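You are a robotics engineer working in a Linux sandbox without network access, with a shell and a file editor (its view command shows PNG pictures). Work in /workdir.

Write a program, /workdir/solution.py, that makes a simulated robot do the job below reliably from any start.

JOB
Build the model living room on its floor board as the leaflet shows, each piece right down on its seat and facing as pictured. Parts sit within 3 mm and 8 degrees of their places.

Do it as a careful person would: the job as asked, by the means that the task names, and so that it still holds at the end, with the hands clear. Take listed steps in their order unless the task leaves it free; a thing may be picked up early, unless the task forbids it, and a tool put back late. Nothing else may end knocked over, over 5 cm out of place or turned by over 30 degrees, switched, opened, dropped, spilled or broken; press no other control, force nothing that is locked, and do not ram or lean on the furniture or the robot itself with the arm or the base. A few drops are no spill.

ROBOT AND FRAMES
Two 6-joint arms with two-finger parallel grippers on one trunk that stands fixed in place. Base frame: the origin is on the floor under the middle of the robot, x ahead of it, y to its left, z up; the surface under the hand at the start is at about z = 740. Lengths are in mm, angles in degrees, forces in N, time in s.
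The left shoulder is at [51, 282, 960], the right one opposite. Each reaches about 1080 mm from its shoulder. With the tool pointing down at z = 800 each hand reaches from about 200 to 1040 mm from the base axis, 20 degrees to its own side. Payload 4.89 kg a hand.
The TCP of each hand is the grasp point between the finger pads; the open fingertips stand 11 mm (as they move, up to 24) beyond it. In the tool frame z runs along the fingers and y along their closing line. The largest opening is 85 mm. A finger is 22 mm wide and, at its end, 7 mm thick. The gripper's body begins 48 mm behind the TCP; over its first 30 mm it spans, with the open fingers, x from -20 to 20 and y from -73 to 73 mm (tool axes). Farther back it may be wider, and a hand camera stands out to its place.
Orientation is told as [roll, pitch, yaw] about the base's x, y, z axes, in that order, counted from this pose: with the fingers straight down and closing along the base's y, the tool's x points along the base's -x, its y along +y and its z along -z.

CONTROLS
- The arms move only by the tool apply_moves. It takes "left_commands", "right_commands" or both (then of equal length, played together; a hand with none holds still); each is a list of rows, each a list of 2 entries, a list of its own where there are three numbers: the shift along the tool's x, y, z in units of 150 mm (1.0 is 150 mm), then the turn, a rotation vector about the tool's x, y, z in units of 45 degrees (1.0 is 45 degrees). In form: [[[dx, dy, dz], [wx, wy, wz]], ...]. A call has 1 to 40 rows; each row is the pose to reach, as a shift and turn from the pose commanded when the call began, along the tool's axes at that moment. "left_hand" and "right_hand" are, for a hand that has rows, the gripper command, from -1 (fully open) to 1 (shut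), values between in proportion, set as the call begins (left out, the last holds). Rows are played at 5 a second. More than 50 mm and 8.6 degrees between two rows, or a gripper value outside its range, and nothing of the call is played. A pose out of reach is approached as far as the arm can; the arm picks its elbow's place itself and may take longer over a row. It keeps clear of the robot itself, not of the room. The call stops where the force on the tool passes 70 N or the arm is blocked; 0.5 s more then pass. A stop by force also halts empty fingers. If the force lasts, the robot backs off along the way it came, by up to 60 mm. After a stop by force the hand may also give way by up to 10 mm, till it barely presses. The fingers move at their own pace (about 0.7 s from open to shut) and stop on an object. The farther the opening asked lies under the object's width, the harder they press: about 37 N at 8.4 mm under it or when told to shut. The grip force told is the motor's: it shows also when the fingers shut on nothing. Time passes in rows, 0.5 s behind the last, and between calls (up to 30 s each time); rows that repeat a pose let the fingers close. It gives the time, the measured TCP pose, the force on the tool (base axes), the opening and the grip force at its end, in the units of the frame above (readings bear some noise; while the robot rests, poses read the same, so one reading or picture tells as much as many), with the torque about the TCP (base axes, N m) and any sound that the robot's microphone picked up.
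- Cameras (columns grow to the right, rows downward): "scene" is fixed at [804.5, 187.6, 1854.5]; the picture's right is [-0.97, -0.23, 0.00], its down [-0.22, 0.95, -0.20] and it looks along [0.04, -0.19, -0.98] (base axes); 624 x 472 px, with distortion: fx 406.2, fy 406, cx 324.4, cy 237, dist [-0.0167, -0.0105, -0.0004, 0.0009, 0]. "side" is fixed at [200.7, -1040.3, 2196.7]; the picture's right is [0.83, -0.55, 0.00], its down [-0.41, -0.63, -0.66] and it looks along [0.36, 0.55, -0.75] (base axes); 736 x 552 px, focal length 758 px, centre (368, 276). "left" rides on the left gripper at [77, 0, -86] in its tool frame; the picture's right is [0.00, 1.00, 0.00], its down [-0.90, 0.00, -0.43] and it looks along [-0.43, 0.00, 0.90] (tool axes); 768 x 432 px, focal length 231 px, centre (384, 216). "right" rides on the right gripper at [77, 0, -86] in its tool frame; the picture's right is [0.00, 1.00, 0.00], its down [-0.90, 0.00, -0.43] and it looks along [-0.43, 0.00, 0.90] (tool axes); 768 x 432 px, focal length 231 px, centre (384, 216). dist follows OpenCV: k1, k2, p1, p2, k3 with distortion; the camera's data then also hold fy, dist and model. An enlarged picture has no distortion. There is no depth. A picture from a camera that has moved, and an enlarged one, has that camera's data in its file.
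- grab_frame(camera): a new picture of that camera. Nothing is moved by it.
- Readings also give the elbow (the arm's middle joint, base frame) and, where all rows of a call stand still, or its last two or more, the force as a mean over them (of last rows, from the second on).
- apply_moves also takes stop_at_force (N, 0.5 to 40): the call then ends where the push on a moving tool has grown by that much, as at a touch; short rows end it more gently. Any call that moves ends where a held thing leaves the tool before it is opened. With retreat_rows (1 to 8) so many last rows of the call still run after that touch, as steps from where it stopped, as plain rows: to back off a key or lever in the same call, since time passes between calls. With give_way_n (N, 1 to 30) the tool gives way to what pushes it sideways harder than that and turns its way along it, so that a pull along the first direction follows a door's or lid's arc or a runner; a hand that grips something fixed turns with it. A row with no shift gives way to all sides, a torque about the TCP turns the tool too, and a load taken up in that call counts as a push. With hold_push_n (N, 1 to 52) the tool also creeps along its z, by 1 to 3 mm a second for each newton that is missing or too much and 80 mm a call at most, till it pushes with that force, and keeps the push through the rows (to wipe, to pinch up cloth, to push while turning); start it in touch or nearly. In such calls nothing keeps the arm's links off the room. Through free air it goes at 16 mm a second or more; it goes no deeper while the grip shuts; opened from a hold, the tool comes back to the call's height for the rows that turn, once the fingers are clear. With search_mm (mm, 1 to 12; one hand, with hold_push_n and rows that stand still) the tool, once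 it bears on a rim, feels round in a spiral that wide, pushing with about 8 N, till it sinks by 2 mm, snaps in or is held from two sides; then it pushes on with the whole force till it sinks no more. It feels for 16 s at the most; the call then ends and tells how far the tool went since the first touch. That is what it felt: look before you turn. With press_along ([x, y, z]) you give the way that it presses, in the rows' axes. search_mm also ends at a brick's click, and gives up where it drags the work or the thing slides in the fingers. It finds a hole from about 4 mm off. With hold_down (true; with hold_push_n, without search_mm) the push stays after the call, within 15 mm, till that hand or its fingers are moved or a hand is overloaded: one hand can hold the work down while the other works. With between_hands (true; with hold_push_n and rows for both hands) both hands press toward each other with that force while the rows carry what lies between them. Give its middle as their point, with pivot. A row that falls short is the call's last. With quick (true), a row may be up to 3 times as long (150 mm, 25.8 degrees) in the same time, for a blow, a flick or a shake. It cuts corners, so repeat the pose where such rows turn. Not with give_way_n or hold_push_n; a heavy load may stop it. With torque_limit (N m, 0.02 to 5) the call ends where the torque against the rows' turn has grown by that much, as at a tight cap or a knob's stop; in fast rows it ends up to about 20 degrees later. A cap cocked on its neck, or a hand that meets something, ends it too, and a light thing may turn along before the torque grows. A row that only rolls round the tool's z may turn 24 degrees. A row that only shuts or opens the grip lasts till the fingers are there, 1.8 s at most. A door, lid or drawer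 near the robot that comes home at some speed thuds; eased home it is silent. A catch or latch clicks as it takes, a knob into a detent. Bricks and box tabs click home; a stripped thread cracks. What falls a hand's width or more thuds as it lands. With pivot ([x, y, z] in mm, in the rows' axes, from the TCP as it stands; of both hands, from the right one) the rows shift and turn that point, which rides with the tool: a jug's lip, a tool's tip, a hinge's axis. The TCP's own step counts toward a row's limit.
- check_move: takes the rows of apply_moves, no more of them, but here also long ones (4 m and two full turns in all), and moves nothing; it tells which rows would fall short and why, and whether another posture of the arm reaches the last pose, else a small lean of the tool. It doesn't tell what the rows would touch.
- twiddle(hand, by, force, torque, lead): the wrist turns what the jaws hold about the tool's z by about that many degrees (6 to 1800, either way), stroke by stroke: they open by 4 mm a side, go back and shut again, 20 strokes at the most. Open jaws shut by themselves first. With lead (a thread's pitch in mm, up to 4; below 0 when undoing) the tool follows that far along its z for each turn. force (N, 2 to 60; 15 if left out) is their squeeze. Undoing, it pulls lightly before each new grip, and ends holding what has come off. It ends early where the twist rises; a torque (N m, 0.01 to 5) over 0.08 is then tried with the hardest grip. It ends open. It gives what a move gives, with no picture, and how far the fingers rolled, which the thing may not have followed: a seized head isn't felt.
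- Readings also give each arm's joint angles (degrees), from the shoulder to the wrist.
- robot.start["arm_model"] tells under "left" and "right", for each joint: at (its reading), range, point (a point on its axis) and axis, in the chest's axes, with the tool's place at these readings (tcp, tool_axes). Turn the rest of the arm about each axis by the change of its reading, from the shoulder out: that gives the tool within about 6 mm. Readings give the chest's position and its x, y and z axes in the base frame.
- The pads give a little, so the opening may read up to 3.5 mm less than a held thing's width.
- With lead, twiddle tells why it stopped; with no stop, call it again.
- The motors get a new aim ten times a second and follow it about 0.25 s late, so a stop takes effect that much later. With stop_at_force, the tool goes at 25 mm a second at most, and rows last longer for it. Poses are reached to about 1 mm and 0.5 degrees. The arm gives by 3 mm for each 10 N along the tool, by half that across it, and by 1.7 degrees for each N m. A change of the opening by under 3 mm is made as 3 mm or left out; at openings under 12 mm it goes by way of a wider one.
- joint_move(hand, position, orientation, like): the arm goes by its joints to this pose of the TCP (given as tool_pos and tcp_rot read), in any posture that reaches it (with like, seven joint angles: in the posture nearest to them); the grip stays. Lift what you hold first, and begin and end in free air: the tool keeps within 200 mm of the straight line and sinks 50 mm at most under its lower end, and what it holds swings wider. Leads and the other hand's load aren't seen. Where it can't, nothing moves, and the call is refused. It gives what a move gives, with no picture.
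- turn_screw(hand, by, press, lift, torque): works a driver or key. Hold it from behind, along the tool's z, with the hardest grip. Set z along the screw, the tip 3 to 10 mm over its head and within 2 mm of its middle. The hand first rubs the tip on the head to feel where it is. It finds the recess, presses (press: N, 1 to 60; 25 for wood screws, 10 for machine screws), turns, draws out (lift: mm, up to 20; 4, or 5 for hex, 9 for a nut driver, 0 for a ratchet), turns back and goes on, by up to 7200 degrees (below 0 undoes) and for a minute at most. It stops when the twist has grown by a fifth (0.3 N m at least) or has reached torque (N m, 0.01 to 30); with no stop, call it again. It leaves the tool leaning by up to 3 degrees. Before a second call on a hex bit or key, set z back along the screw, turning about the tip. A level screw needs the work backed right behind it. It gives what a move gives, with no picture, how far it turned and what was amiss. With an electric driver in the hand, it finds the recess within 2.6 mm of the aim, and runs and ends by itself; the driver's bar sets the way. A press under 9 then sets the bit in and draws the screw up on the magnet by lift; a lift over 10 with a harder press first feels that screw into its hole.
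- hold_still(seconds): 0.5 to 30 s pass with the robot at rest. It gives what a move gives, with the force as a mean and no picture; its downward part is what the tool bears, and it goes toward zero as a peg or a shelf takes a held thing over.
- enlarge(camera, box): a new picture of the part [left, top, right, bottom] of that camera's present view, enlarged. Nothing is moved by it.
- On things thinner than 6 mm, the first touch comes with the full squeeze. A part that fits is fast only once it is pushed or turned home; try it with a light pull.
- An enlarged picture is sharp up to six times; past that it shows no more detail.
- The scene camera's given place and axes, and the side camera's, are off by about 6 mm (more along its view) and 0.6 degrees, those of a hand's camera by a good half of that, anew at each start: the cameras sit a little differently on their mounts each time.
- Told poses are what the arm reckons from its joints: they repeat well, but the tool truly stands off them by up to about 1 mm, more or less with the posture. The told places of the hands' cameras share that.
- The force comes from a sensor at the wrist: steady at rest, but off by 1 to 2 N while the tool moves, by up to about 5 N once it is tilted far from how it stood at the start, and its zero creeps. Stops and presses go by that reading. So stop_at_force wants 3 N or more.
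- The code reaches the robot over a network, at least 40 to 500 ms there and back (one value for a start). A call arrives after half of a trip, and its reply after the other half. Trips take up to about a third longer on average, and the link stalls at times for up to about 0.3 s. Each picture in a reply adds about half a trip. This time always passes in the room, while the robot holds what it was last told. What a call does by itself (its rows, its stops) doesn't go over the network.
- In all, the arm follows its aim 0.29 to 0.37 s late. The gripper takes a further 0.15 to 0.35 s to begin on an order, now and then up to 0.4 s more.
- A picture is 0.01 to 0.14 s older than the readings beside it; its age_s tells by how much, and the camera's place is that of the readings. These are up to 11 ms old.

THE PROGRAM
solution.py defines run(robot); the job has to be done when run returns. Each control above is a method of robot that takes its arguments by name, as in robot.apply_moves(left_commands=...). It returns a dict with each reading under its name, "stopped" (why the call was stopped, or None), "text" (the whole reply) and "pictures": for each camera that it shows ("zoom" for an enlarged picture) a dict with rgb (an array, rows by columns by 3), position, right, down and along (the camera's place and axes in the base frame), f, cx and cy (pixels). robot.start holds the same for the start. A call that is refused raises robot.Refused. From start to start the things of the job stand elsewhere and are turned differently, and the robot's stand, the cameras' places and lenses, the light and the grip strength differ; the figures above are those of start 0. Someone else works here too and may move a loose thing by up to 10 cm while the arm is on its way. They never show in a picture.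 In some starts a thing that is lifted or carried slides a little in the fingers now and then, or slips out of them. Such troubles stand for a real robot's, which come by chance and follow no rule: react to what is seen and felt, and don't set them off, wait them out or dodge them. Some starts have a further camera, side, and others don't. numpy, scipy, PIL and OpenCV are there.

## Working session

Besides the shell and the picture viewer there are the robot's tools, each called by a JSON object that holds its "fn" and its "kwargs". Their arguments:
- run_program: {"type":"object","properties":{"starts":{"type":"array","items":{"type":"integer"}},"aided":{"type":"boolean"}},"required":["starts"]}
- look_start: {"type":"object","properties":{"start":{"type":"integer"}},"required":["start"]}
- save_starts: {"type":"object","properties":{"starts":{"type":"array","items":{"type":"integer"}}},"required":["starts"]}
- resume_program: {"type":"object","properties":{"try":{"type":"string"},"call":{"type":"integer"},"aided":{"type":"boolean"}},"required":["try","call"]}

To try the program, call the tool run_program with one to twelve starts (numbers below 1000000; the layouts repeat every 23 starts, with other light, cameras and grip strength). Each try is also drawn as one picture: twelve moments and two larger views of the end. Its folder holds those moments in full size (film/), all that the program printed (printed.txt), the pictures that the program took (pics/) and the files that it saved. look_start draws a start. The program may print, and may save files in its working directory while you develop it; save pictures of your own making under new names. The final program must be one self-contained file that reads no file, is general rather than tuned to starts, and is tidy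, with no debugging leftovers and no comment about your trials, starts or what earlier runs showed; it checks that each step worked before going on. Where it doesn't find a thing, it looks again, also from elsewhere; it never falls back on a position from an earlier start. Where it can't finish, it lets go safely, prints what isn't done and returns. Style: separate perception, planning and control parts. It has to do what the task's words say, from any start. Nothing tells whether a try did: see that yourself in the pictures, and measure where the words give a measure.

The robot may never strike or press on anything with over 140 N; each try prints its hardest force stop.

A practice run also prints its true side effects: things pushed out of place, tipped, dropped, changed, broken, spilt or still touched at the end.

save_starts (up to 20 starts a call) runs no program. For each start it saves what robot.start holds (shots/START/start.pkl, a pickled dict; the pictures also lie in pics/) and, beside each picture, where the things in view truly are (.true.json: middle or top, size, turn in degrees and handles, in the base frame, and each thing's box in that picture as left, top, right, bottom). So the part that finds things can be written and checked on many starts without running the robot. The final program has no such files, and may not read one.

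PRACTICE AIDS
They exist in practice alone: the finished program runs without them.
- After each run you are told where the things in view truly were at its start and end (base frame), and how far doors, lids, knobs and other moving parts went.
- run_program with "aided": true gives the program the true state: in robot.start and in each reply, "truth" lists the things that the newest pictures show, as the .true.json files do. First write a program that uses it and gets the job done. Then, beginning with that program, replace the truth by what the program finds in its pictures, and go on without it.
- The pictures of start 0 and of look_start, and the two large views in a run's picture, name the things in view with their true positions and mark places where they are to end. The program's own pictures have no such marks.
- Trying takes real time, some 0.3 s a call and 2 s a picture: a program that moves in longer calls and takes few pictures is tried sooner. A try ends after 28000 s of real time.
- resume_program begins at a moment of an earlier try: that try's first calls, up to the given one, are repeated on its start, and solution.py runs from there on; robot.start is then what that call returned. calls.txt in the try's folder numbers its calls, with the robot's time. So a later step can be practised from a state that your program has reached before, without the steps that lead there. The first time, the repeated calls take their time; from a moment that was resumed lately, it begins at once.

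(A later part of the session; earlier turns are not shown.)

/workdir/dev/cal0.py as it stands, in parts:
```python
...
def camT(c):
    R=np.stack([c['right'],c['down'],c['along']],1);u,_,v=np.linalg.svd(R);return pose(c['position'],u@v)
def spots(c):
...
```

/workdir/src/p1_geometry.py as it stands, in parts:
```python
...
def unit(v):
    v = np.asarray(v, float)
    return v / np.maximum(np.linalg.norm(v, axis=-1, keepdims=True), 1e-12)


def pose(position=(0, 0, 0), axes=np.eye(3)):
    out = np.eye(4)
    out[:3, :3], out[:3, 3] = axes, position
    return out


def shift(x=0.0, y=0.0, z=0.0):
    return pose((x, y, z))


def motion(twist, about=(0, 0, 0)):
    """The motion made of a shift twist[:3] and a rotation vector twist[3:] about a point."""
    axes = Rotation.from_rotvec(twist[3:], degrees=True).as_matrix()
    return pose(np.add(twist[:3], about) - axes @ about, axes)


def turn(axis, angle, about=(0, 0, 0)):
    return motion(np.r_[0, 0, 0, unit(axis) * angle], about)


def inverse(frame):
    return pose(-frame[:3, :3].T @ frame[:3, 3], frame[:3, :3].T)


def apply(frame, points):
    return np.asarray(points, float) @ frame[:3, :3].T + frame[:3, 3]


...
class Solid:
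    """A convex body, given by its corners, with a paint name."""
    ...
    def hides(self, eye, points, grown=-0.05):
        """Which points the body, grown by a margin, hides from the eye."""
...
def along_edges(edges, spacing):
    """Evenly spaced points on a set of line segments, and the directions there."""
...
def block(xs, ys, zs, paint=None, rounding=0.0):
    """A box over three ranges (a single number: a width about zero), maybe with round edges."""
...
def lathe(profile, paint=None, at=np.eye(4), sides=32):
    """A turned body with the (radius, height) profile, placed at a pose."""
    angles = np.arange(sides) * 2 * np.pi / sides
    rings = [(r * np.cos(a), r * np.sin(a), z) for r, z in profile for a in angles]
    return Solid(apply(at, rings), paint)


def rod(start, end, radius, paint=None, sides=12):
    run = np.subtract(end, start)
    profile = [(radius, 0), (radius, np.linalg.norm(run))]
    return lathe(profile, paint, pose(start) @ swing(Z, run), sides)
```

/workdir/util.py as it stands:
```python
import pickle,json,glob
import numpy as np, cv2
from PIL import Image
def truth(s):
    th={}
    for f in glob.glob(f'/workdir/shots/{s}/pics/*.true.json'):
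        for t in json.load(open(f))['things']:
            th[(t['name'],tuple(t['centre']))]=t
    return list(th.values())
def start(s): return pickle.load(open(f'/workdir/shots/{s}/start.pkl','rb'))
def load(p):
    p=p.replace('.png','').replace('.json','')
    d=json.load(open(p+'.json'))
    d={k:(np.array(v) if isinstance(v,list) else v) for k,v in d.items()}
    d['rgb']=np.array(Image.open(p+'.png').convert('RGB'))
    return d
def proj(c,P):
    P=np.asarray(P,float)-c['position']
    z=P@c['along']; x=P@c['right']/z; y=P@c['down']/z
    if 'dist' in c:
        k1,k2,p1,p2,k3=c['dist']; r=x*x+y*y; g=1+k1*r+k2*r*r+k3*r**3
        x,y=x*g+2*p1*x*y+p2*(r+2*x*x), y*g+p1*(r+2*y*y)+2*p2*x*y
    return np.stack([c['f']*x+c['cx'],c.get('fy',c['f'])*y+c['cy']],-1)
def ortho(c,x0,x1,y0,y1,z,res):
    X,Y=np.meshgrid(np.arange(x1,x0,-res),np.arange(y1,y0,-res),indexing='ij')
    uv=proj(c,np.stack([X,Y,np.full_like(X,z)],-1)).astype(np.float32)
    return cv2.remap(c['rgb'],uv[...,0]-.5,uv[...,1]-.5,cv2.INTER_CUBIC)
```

View /workdir/tmp/a.png

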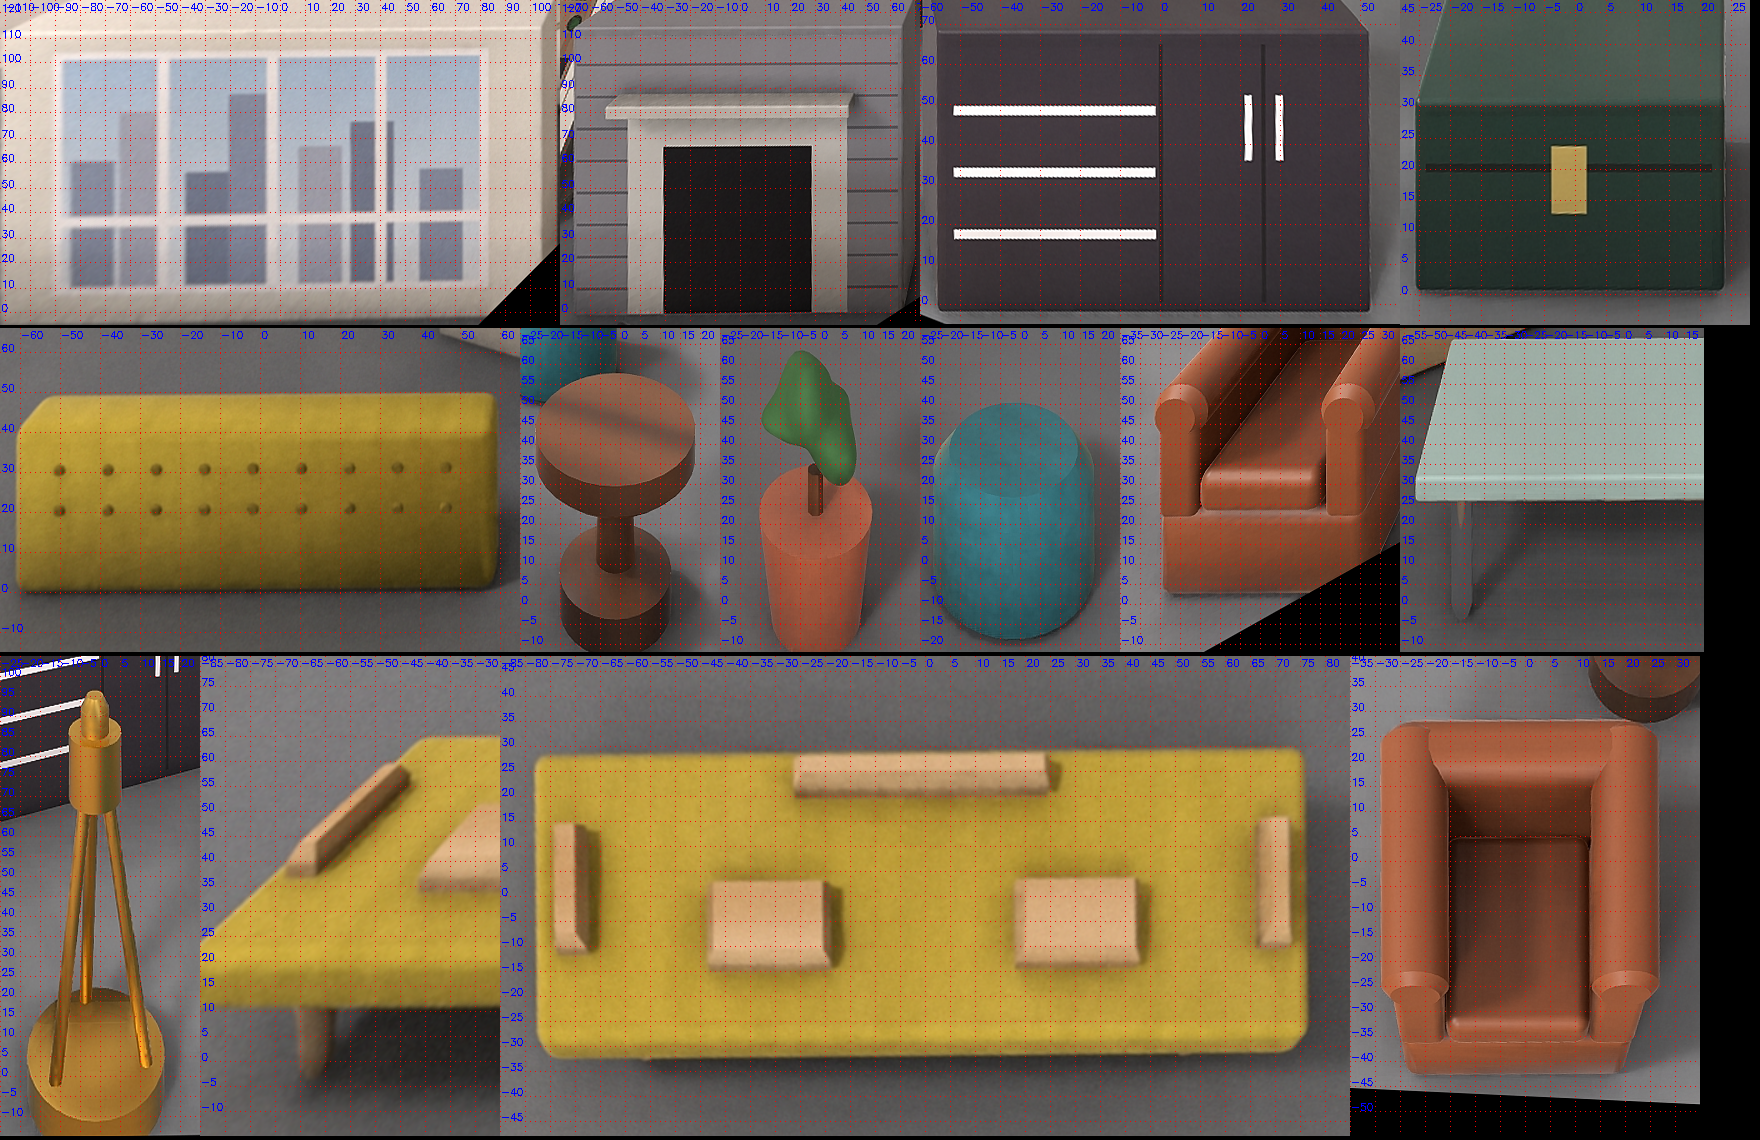

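```bash
cd /workdir && cat > src/p3_robot.py <<'EOF'

# ======================================================================================
# The robot's model
# ======================================================================================

HANDS = {"left": 1.0, "right": -1.0}
TOOL_DOWN = pose(axes=np.diag([-1.0, 1.0, -1.0]))
CAMERA_MOUNT = shift(76.85, 0, -85.8) @ turn(Y, -25.5) @ turn(Z, 90)
FULL_GAP = 85.0
UPPER_ARM, FOREARM, WRIST_OFFSET, WRIST_LINK, TOOL_LENGTH = 425.0, 392.0, 134.0, 100.0, 242.0
JOINT_RANGE = np.array([(-60, 60), (-60, 108), (0, 155), (-60, 267), (14, 166), (-172, 172)])

Posture = namedtuple("Posture", "joints slack links")


def shoulder(hand):
    return np.array([60.0, 420.0 * HANDS[hand], 960.0])


def solve_arm(hand, tools):
    """Inverse kinematics, elbow up, for one tool pose or an array of them.

    slack is how much farther the arm could stretch; links are points from elbow to wrist.
    """
    side = HANDS[hand]
    tool_x, tool_z = tools[..., :3, 0], tools[..., :3, 2]
    wrist = tools[..., :3, 3] - TOOL_LENGTH * tool_z - shoulder(hand)
    radius = np.maximum(np.hypot(wrist[..., 0], wrist[..., 1]), WRIST_OFFSET)
    pan = np.arctan2(wrist[..., 1], wrist[..., 0]) + np.arcsin(side * WRIST_OFFSET / radius)
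    ahead = np.stack([np.cos(pan), np.sin(pan), 0 * pan], axis=-1)
    across = np.cross(Z, ahead)
    link = unit(np.cross(tool_z, across))
    end = wrist - WRIST_LINK * link
    out, up = np.vecdot(end, ahead), end[..., 2]
    span = np.hypot(out, up)
    elbow = np.arccos(np.clip(
        (span ** 2 - UPPER_ARM ** 2 - FOREARM ** 2) / (2 * UPPER_ARM * FOREARM), -1, 1))
    lift = np.arctan2(out, up) - np.arctan2(FOREARM * np.sin(elbow),
                                            UPPER_ARM + FOREARM * np.cos(elbow))
    joints = [-side * pan, lift, elbow,
              lift + elbow + np.arctan2(link[..., 2], np.vecdot(link, ahead)),
              np.pi / 2 + side * np.arcsin(np.clip(np.vecdot(tool_z, across), -1, 1)),
              -side * np.arctan2(np.vecdot(np.cross(tool_x, link), tool_z),
                                 -np.vecdot(link, tool_x))]
    bend = UPPER_ARM * (np.sin(lift)[..., None] * ahead + np.cos(lift)[..., None] * Z)
    links = np.stack([bend, end + side * WRIST_OFFSET * across, end, wrist], axis=-2)
    return Posture(np.degrees(np.stack(joints, axis=-1)), UPPER_ARM + FOREARM - span,
                   links + shoulder(hand))


def tool_at(hand, joints):
    """Forward kinematics."""
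    side = HANDS[hand]
    pan, lift, elbow, pitch, bend, roll = joints
    return (pose(shoulder(hand)) @ turn(Z, -side * pan) @ turn(Y, lift) @ shift(z=UPPER_ARM)
            @ turn(Y, elbow) @ shift(0, -side * WRIST_OFFSET, FOREARM) @ turn(Y, -pitch)
            @ shift(WRIST_LINK) @ turn(X, side * (bend - 90)) @ TOOL_DOWN
            @ turn(Z, -side * roll) @ shift(z=TOOL_LENGTH))


def in_reach(posture, slack=0.8):
    inside = (posture.joints >= JOINT_RANGE[:, 0]) & (posture.joints <= JOINT_RANGE[:, 1])
    return inside.all(axis=-1) & (posture.slack >= slack)


def fingertip(gap):
    """How far the fingertips stand beyond the TCP: they swing on a parallelogram."""
    return np.sqrt(57.15 ** 2 - (gap / 2 - 5) ** 2) - 32.5


def hand_boxes(gap, wider=None):
    """The hand as boxes (low, high) in the tool frame, swept from one opening to a wider one."""
    wider = gap if wider is None else wider
    inner, outer, tip, back = gap / 2, wider / 2, fingertip(gap), fingertip(wider)
    finger = np.array([[(-11, inner, back - 40), (11, outer + 7, tip)],
                       [(-8, inner + 7, back - 40), (8, outer + 14, tip - 7)],
                       [(-18, inner + 2, back - 60), (18, outer + 32, tip - 39)],
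                       [(-20, inner / 2, -95), (20, 70, tip - 58)]])
    other = finger[:, ::-1] * [-1, -1, 1]
    other[..., 2] = finger[..., 2]
    body = [[(-20, -38, -95), (20, 38, -63)], [(-40, -40, -292), (40, 40, -93)],
            [(-58, -18, -126), (-20, 18, -82)], [(35, -6, -128), (70, 6, -100)],
            [(62, -16, -120), (101, 16, -80)]]
    return np.concatenate([finger, other, body])


def hand_solids(gap):
    """The fingers and the palm in the tool frame, as the hand's own camera sees them."""
    tip, solids = fingertip(gap), [block(42, 76, (-95, -63))]
    for side in (-1, 1):
        face = side * gap / 2
        knuckle, heel = (face + side * 8.2, tip - 45), (face + side * 26, tip - 51)
        solids += [block(22, (face, face + side * 7), (tip - 38, tip)),
                   block(15, (face + side * 6, face + side * 14), (tip - 42, tip - 6))]
        for ends, width in (((knuckle, (side * 13.2, -77)), 19.5), ((knuckle, heel), 11),
                            ((heel, (side * 61, tip - 94)), 15)):
            pins = [rod((-width, y, z), (width, y, z), 6.5).corners for y, z in ends]
            solids.append(Solid(np.vstack(pins)))
    return solids

EOF
cat > src/p4a_view.py <<'EOF'

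# ======================================================================================
# Perception: pictures
# ======================================================================================

# Rows: brightness (played down, as it follows the shading), red-green and yellow-blue.
OPPONENT = np.array([[0.17, 0.17, 0.17], [1.0, -1.0, 0.0], [0.5, 0.5, -1.0]], np.float32)


def told_pose(picture):
    """The camera's pose as given with a picture."""
    axes = np.stack([picture["right"], picture["down"], picture["along"]], axis=1)
    left, _, right = np.linalg.svd(axes)
    return pose(picture["position"], left @ right)


def sample(image, pixels):
    """The image's values at pixel positions, interpolated."""
    at = np.asarray(pixels, np.float32).reshape(-1, pixels.shape[-2], 2) - 0.5
    values = cv2.remap(image, at, None, cv2.INTER_LINEAR, borderMode=cv2.BORDER_REPLICATE)
    return values.reshape(pixels.shape[:-1] + image.shape[2:])


class View:
    """A picture with its camera's pose, the colour of grey in it, and what blocks the sight."""

    def __init__(self, picture, camera, grey=np.ones(3), screens=()):
        self.rgb = np.asarray(picture["rgb"], np.float32) / np.asarray(grey, np.float32)
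        self.focal, self.centre = picture["f"], np.array([picture["cx"], picture["cy"]])
        self.size = np.array(self.rgb.shape[1::-1])
        self.camera, self.eye = camera, camera[:3, 3]
        self.screens = list(screens)
        self._smooth, self._slopes, self._likeness = {}, {}, {}

    def project(self, points):
        local = (points - self.eye) @ self.camera[:3, :3]
        return self.centre + self.focal * local[..., :2] / np.maximum(local[..., 2:], 1.0)

    def pixel_size(self, points):
        return np.maximum((points - self.eye) @ self.camera[:3, 2], 1.0) / self.focal

    def rays(self, pixels):
        """Directions in the camera's own axes, one unit long along its view."""
        return np.c_[(pixels - self.centre) / self.focal, np.ones(len(pixels))]

    def on_level(self, pixels, height):
        rays = self.rays(pixels) @ self.camera[:3, :3].T
        return self.eye + rays * (height - self.eye[2]) / np.minimum(rays[:, 2:], -1e-3)

    def contains(self, points, border=3):
        pixels = self.project(points)
        return ((pixels > border) & (pixels < self.size - border)).all(axis=-1)

    def sees(self, points, others=()):
        """Which points are in the picture and not behind the robot or the other bodies."""
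        seen = self.contains(points)
        for solids, frame in [*self.screens, *others]:
            back = inverse(frame)
            eye, local = apply(back, self.eye), apply(back, points)
            for solid in solids:
                seen &= ~solid.hides(eye, local, grown=0.8)
        return seen

    def smooth(self, blur):
        if blur not in self._smooth:
            self._smooth[blur] = cv2.GaussianBlur(self.rgb @ OPPONENT.T, (0, 0), blur)
        return self._smooth[blur]

    def slopes(self, blur):
        """Edge directions as doubled angles, with a length near 1 at any distinct edge."""
        if blur not in self._slopes:
            image = cv2.GaussianBlur(np.log(self.rgb + 25) @ OPPONENT.T, (0, 0), blur)
            du, dv = (cv2.Sobel(image, cv2.CV_32F, *order, scale=blur / 8)
                      for order in ((1, 0), (0, 1)))
            uu, vv, uv = (du * du).sum(2), (dv * dv).sum(2), (du * dv).sum(2)
            width = 2 * int(np.ceil(2 * blur)) + 1
            peak = cv2.dilate(uu + vv, np.ones((width, width), np.uint8))
            scale = np.sqrt((uu + vv + 1e-4) * (peak + 1e-4))
            self._slopes[blur] = np.dstack([uu - vv, 2 * uv]) / scale[..., None]
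        return self._slopes[blur]

    def likeness(self, paint):
        """How much each pixel looks like a paint, from 0 to 1."""
        if paint not in self._likeness:
            bright, red, yellow = cv2.split(self.smooth(1.0))
            bright = bright / OPPONENT[0].sum() + 8
            self._likeness[paint] = PAINTS[paint].likeness(bright, red / bright, yellow / bright)
        return self._likeness[paint]


# ======================================================================================
# Perception: fitting a part's model to pictures
# ======================================================================================

Fit = namedtuple("Fit", "pose support seen")


def outline(part, frame, view, spacing, others=()):
    """Points on the part's visible contours and creases and their directions, in its frame."""
    eye = apply(inverse(frame), view.eye)
    facing = np.einsum("esk,ek->es", part.edge_sides, eye - part.edges[:, 0]) > 0
    drawn = (facing[:, 0] != facing[:, 1]) | (facing[:, 0] & part.sharp)
    points, directions = along_edges(part.edges[drawn], spacing)
    seen = part.shows(eye, points) & view.sees(apply(frame, points), others)
    return points[seen], directions[seen]


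def picture_normals(view, points, directions):
    pixels = view.project(points)
    run = unit(view.project(points + 0.5 * directions) - pixels)
    return pixels, np.stack([-run[..., 1], run[..., 0]], axis=-1)


def nearest_edges(view, pixels, normals, reach):
    """How many pixels along each normal the likeliest edge lies, and how distinct it is."""
    stride = max(0.5, reach / 12)
    steps = np.arange(-np.ceil(reach / stride) - 2, np.ceil(reach / stride) + 3) * stride
    lines = pixels[:, None] + steps[:, None] * normals[:, None]
    sideways = (normals[:, ::-1] * [1, -1])[:, None]
    image = view.smooth(0.8 if stride < 1 else 1.5)
    profile = sum(sample(image, lines + k * sideways) for k in (-2, 0, 2)) / 3
    slope = np.linalg.norm(profile[:, 2:] - profile[:, :-2], axis=2) / (2 * stride)
    before, middle, after = slope[:, :-2], slope[:, 1:-1], slope[:, 2:]
    steps = steps[2:-2]
    merit = middle * ((middle >= before) & (middle > after)) * np.exp(-1.5 * (steps / reach) ** 2)
    best = (np.arange(len(pixels)), merit.argmax(axis=1))
    bend = np.maximum(2 * middle[best] - before[best] - after[best], 1e-6)
    offsets = steps[best[1]] + stride * np.clip((after[best] - before[best]) / (2 * bend), -1, 1)
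    strength = middle[best] * (merit[best] > 0)
    return offsets, strength ** 2 / (strength ** 2 + 1.2 ** 2)


def edge_equations(view, points, directions, pivot, reach):
    """Per point: how a small motion about the pivot moves it across its edge, the way (mm) to
    the edge in the picture, that edge's distinctness, and the size of a pixel there."""
    pixels, normals = picture_normals(view, points, directions)
    size = view.pixel_size(points)
    offsets, distinct = nearest_edges(view, pixels, normals, max(2.5, reach / np.median(size)))
    depthwise = -np.vecdot(normals, view.rays(pixels)[:, :2])
    across = np.c_[normals, depthwise] @ view.camera[:3, :3].T
    rows = np.c_[across, np.radians(np.cross(points - pivot, across))]
    return rows, offsets * size, distinct, size


def fit_part(part, start, views, spread, axes=np.eye(3), reach=3.0, others=()):
    """Moves the model till its edges lie on the pictures' edges.

    spread tells how far the pose may be off along and about the given axes. In the result,
    support is the share of the outline that lies on edges and seen is the outline's length.
    """
    basis = np.kron(np.eye(2), axes) * spread
    pivot, state, frame = apply(start, part.middle), np.zeros(6), start
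    spacing = np.clip(part.radius / 30, 0.8, 2.5)
    for stage in (reach, reach / 2, min(reach / 3, 0.8)):
        outlines = [(view, *outline(part, frame, view, spacing, others)) for view in views]
        outlines = [entry for entry in outlines if len(entry[1]) >= 10]
        if not outlines:
            return Fit(frame, 0.0, 0.0)
        for _ in range(3):
            equations = [edge_equations(view, apply(frame, points), directions @ frame[:3, :3].T,
                                        apply(frame, part.middle), stage)
                         for view, points, directions in outlines]
            rows, offsets, distinct, size = (np.concatenate(e) for e in zip(*equations))
            rows, noise = rows @ basis, 0.1 + 0.4 * size
            step = np.zeros(6)
            for scale in (stage, stage / 2, stage / 4):
                misfit = (offsets - rows @ step) / np.maximum(noise, scale)
                weight = distinct / (1 + misfit ** 2) ** 2 * spacing / (12 * noise ** 2)
                step = np.linalg.solve((rows.T * weight) @ rows + np.eye(6),
                                       (rows.T * weight) @ offsets - state)
            state += step
            frame = motion(basis @ state, pivot) @ start
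    on_edge = (np.abs(offsets - rows @ step) < 0.3 + 0.7 * size) & (distinct > 0.25)
    return Fit(frame, on_edge.mean(), spacing * len(on_edge))

EOF
cat > dev/dims.py <<'EOF'
from cal0 import *
exec(open('/workdir/src/p3_robot.py').read()); exec(open('/workdir/src/p4a_view.py').read())
from scipy.spatial import cKDTree
class Part:
    def __init__(s,solids):
        s.solids=solids; s.edges=np.vstack([a.edges for a in solids]); s.edge_sides=np.vstack([a.edge_sides for a in solids])
        s.sharp=np.vecdot(s.edge_sides[:,0],s.edge_sides[:,1])<0.5
        c=np.vstack([a.corners for a in solids]); s.middle=(c.min(0)+c.max(0))/2; s.radius=np.linalg.norm(c-s.middle,axis=1).max()
    def shows(s,eye,p): return ~np.any([a.hides(eye,p) for a in s.solids],axis=0)
def tenon(x,y,w,d,z0,z1,c,ch): return Solid(np.vstack([block((x-w/2,x+w/2),(y-d/2,y+d/2),(z0,z1-ch)).corners,block((x-w/2+c,x+w/2-c),(y-d/2+c,y+d/2-c),(z0,z1)).corners]))
def front(xs,y,zs): return block(xs,(y-.2,y),zs)
M={
'window wall':(lambda w=212,t=20,h=115,a=19,b=43,z0=12,z1=35.5,z2=39.5,z3=103:[block(w,t,(0,h))]+[front((k*b-a,k*b+a),-t/2,z) for k in(-1.5,-.5,.5,1.5) for z in((z0,z1),(z2,z3))]),
'fireplace wall':(lambda w=132,t=20,h=115,mw=100,md=17,m0=83,m1=88,sw=88,hw=60,h1=67,sd=10.3:[block(w,t,(0,h)),block(mw,(-md,-t/2),(m0,m1)),block(sw,(-sd,-t/2+.1),(0,m0)),front(hw,-sd,(0,h1))]),
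'sofa base':(lambda w=154,d=58,z0=20,z1=30,r=2.5,lr=2.7,cx=30.5,cy=-8,cw=23,cd=16,ch=38,ax=69.5,aw=6,ad=24,ah=39,by=22,bw=50,bd=6,c=1.5:[block(w,d,(z0,z1),rounding=r)]+[lathe([(1.5,0),(lr,4),(lr,z0+1)],at=shift(x,y),sides=12) for x in(-60,60) for y in(-18,18)]+[tenon(s*cx,cy,cw,cd,z1,ch,c,2.5) for s in(-1,1)]+[tenon(s*ax,0,aw,ad,z1,ah,c,2.5) for s in(-1,1)]+[tenon(0,by,bw,bd,z1,ah,c,2.5)]),
'sofa arm':(lambda w=15,d=58,h=26,r=3:[block(w,d,(0,h),rounding=r)]),
'seat cushion':(lambda w=59,d=42,h=13,r=3:[block(w,d,(0,h),rounding=r)]),
'sofa back':(lambda w=120,d=14,h=42,r=3:[block(w,d,(0,h),rounding=r)]),
'coffee table':(lambda w=100,d=52,z0=34,h=40,r=.8,lr=2.6:[block(w,d,(z0,h),rounding=r)]+[lathe([(1.5,0),(lr,4),(lr,z0+1)],at=shift(x,y),sides=12) for x in(-40,40) for y in(-18,18)]),
'sideboard':(lambda w=108,d=32,h=70,x0=-50,x1=0,z=19,dz=15.4,t=2.3,a=24,b=32,u=37,v=53:[block(w,d,(0,h))]+[front((x0,x1),-d/2,(z+k*dz-t/2,z+k*dz+t/2)) for k in range(3)]+[front((x-1,x+1),-d/2,(u,v)) for x in (a,b)]),
'trunk':(lambda w=50,d=30,h=31,lw=6,z0=12.5,z1=23.5:[block(w,d,(0,h)),front(lw,-d/2,(z0,z1))]),
'armchair':(lambda w=50,y0=-27.5,y1=26,z=22,ai=16,rx=21.5,rz=46.5,rr=6.5,by=21,ch=33,bi=17,ry=26:[block(w,(y0,y1),(0,z)),block(2*ai,(y0,bi+3),(z-4,ch),rounding=3),block(w-1,(bi,y1-.1),(z-1,rz)),rod((-rx,by,rz),(rx,by,rz),rr,sides=20)]+[q for s in(-1,1) for q in(block((s*ai,s*w/2),(y0,y1),(z,rz)),lathe([(rr-2,0),(rr,2),(rr,ry-y0-2),(rr-2,ry-y0)],at=shift(s*rx,y0,rz)@turn(X,-90),sides=20))]),
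'pouffe':(lambda r=20,r0=18,z0=2,r1=16,z1=27.5,h=31:[lathe([(r0,0),(r,z0),(r,z1),(r1,h)])]),
'side table':(lambda r0=14,z0=12,rs=4.5,r=20,z1=34,h=45:[lathe([(r0,0),(r0,z0)]),lathe([(rs,z0),(rs,z1)]),lathe([(r,z1),(r,h)])]),
'tree':(lambda r0=11,r1=14,h=24:[lathe([(r0,0),(r1,h)]),lathe([(2,h),(2,36)])]),
'lamp stand':(lambda r=17,z=12,hr=6.5,h0=71,h1=88,pr=3.3,h=97,a=13,b=3.5,lr=1.5:[lathe([(r,0),(r,z)]),lathe([(hr,h0),(hr,h1)]),lathe([(pr,h1),(pr,h-3),(2,h)])]+[rod(apply(turn(Z,k),(0,a,z-1)),apply(turn(Z,k),(0,b,h0+1)),lr) for k in(0,120,240)]),
}
def draw(view,part,F,others=()):
    im=cv2.resize(np.clip(view.rgb,0,255).astype(np.uint8),None,fx=2,fy=2,interpolation=cv2.INTER_CUBIC)
    uv=view.project(apply(F,outline(part,F,view,1.2,others)[0]))*2
    for u,v in uv: cv2.circle(im,(int(u*8-4),int(v*8-4)),8,(255,0,255),-1,cv2.LINE_AA,3)
    a=np.maximum(uv.min(0)-15,0).astype(int);b=(uv.max(0)+15).astype(int); im=im[a[1]:b[1],a[0]:b[0]]
    k=440/max(im.shape); im=cv2.resize(im,None,fx=k,fy=k,interpolation=cv2.INTER_AREA); o=np.zeros((440,440,3),np.uint8); o[:im.shape[0],:im.shape[1]]=im[:440,:440]; return o
def dimfit(mk,groups,free=(0,1,5),prior=.3):
    names=mk.__code__.co_varnames[:mk.__code__.co_argcount]; p0=np.array(mk.__defaults__,float); n=len(p0)
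    nv=sum(len(g[1]) for g in groups); x=np.r_[p0,np.zeros(6*len(groups)+2*nv)]
    def fr(x):
        k=0
        for g,(F,vs) in enumerate(groups):
            for v in vs:
                o=x[n+6*len(groups)+2*k:][:2]; k+=1
                yield v,pose(v.camera[:3,:2]@o)@F@motion(x[n+6*g:][:6])
    W=np.r_[np.full(n,prior),np.tile([.05 if i in free else 3 if i==2 else 50 for i in range(6)],len(groups)),np.full(2*nv,3.)]; x0=x.copy()
    for reach in (1.8,1.2,.8):
        part=Part(mk(*x[:n])); meas=[]
        for v,F in fr(x):
            P,D=outline(part,F,v,1.); px,nr=picture_normals(v,apply(F,P),D@F[:3,:3].T); sz=v.pixel_size(F[:3,3])
            o,w=nearest_edges(v,px,nr,max(2,reach/sz)); meas.append((px+o[:,None]*nr,w,sz,nr))
        cache={}
        def res(x):
            key=tuple(x[:n])
            if key not in cache:
                part=Part(mk(*key)); cache[key]=[outline(part,F,v,.4) for v,F in fr(x)]
            out=[]
            for (v,F),(m,w,sz,mn),(P,D) in zip(fr(x),meas,cache[key]):
                px,nr=picture_normals(v,apply(F,P),D@F[:3,:3].T); dd=lambda a:4*np.c_[a[:,0]**2-a[:,1]**2,2*a[:,0]*a[:,1]]
                i=cKDTree(np.c_[px,dd(nr)]).query(np.c_[m,dd(mn)])[1]; out.append(np.vecdot(m-px[i],nr[i])*np.sign(np.vecdot(nr[i],mn))*sz*w)
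            return np.concatenate(out+[(x-x0)*W])
        for it in range(2):
            r=res(x); J=np.stack([(res(x+.1*e)-r)/.1 for e in np.eye(len(x))],1); J[:-len(x)]=np.where(np.abs(J[:-len(x)])>4,0,J[:-len(x)])
            w=1/(1+(r/(reach/3))**2); w[-len(x):]=1
            x=x-np.linalg.solve((J.T*w)@J,(J.T*w)@r)
    print('  ',' '.join(f'{a}={b:.2f}' for a,b in zip(names,x)),'| dz',x[n+2:n+6*len(groups):6],'res',np.median(np.abs(r)).round(3))
    return Part(mk(*x[:n])),list(fr(x))
if __name__=='__main__':
    ims=[]
    for name in (sys.argv[1:] or M):
        mk=M[name]; groups=[]; part=Part(mk())
        for s in (2,18):
            L=pickle.load(open(f'tmp/close{s}.pkl','rb'))
            for t in truth(s):
                if t['name']!='model '+name: continue
                vs=[View(c,told_pose(c)) for h,k,T,c in L if k==t['name']]; vs=[v for v in vs if np.linalg.norm(v.project(np.array(t['centre']))-v.size/2)<100]
                F=pose(t['centre'][:2]+[740])@turn(Z,t['yaw'])@shift(0,3.5*(name[0]=='f'))
                f=fit_part(part,F,vs,[5,5,.01,.01,.01,3]); groups.append((f.pose,vs))
        print(name,round(f.support,2),end='')
        part,fs=dimfit(mk,groups); ims.append(draw(fs[1][0],part,fs[1][1]))
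    ims+=[ims[0]*0]*4
    Image.fromarray(np.vstack([np.hstack(ims[i:i+4]) for i in range(0,len(ims)-4,4)])).save('tmp/a.png')
EOF
time python3 dev/dims.py
```

```text
window wall 0.67   w=212.25 t=19.90 h=114.45 a=19.01 b=42.58 z0=12.34 z1=36.45 z2=39.29 z3=103.52 | dz [-0.25 -0.12] res 0.165
fireplace wall 0.74   w=131.76 t=19.34 h=114.62 mw=102.57 md=15.84 m0=83.09 m1=87.81 sw=87.57 hw=59.14 h1=67.20 sd=10.17 | dz [-0.66 -0.15] res 0.109
sofa base 0.54   w=154.05 d=57.91 z0=21.16 z1=31.89 r=2.55 lr=2.95 cx=30.26 cy=-7.51 cw=24.01 cd=15.95 ch=38.08 ax=69.14 aw=6.00 ad=23.89 ah=38.07 by=21.78 bw=50.05 bd=5.93 c=1.37 | dz [0.12 0.34] res 0.058
sofa arm 0.7   w=14.96 d=57.82 h=25.66 r=3.74 | dz [-0.33 -0.45 -0.01  0.02] res 0.053
seat cushion 0.94   w=58.92 d=41.88 h=12.78 r=3.27 | dz [-0.34 -0.37  0.01  0.12] res 0.038
sofa back 0.8   w=120.26 d=13.91 h=41.58 r=3.22 | dz [-0.2  -0.09] res 0.038
coffee table 0.97   w=99.89 d=51.98 z0=34.04 h=40.11 r=1.08 lr=2.59 | dz [-0.39  0.04] res 0.03
sideboard 0.82   w=107.80 d=31.80 h=69.49 x0=-49.77 x1=0.24 z=19.37 dz=15.39 t=2.41 a=23.34 b=31.06 u=37.76 v=53.88 | dz [-0.91 -0.43] res 0.061
trunk 0.78   w=49.59 d=29.62 h=30.04 lw=5.65 z0=12.48 z1=23.29 | dz [-0.38  0.18] res 0.087
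armchair 0.56   w=50.91 y0=-25.09 y1=26.26 z=19.63 ai=16.15 rx=21.21 rz=44.95 rr=6.88 by=21.61 ch=30.39 bi=17.93 ry=26.36 | dz [-0.04  0.55] res 0.098
pouffe 0.75   r=19.98 r0=18.44 z0=1.47 r1=15.86 z1=25.56 h=30.63 | dz [-0.18  0.15] res 0.027
side table 0.7   r0=14.00 z0=10.74 rs=4.58 r=19.99 z1=34.87 h=44.91 | dz [-0.37  0.04] res 0.046
tree 0.69   r0=11.02 r1=14.03 h=25.89 | dz [-0.43  0.06] res 0.034
lamp stand 0.84   r=16.95 z=9.14 hr=6.47 h0=71.87 h1=87.95 pr=3.45 h=96.95 a=13.22 b=3.16 lr=1.53 | dz [-0.4   0.04] res 0.083
real	0m41.018s
user	0m59.472s
sys	0m0.771s
```

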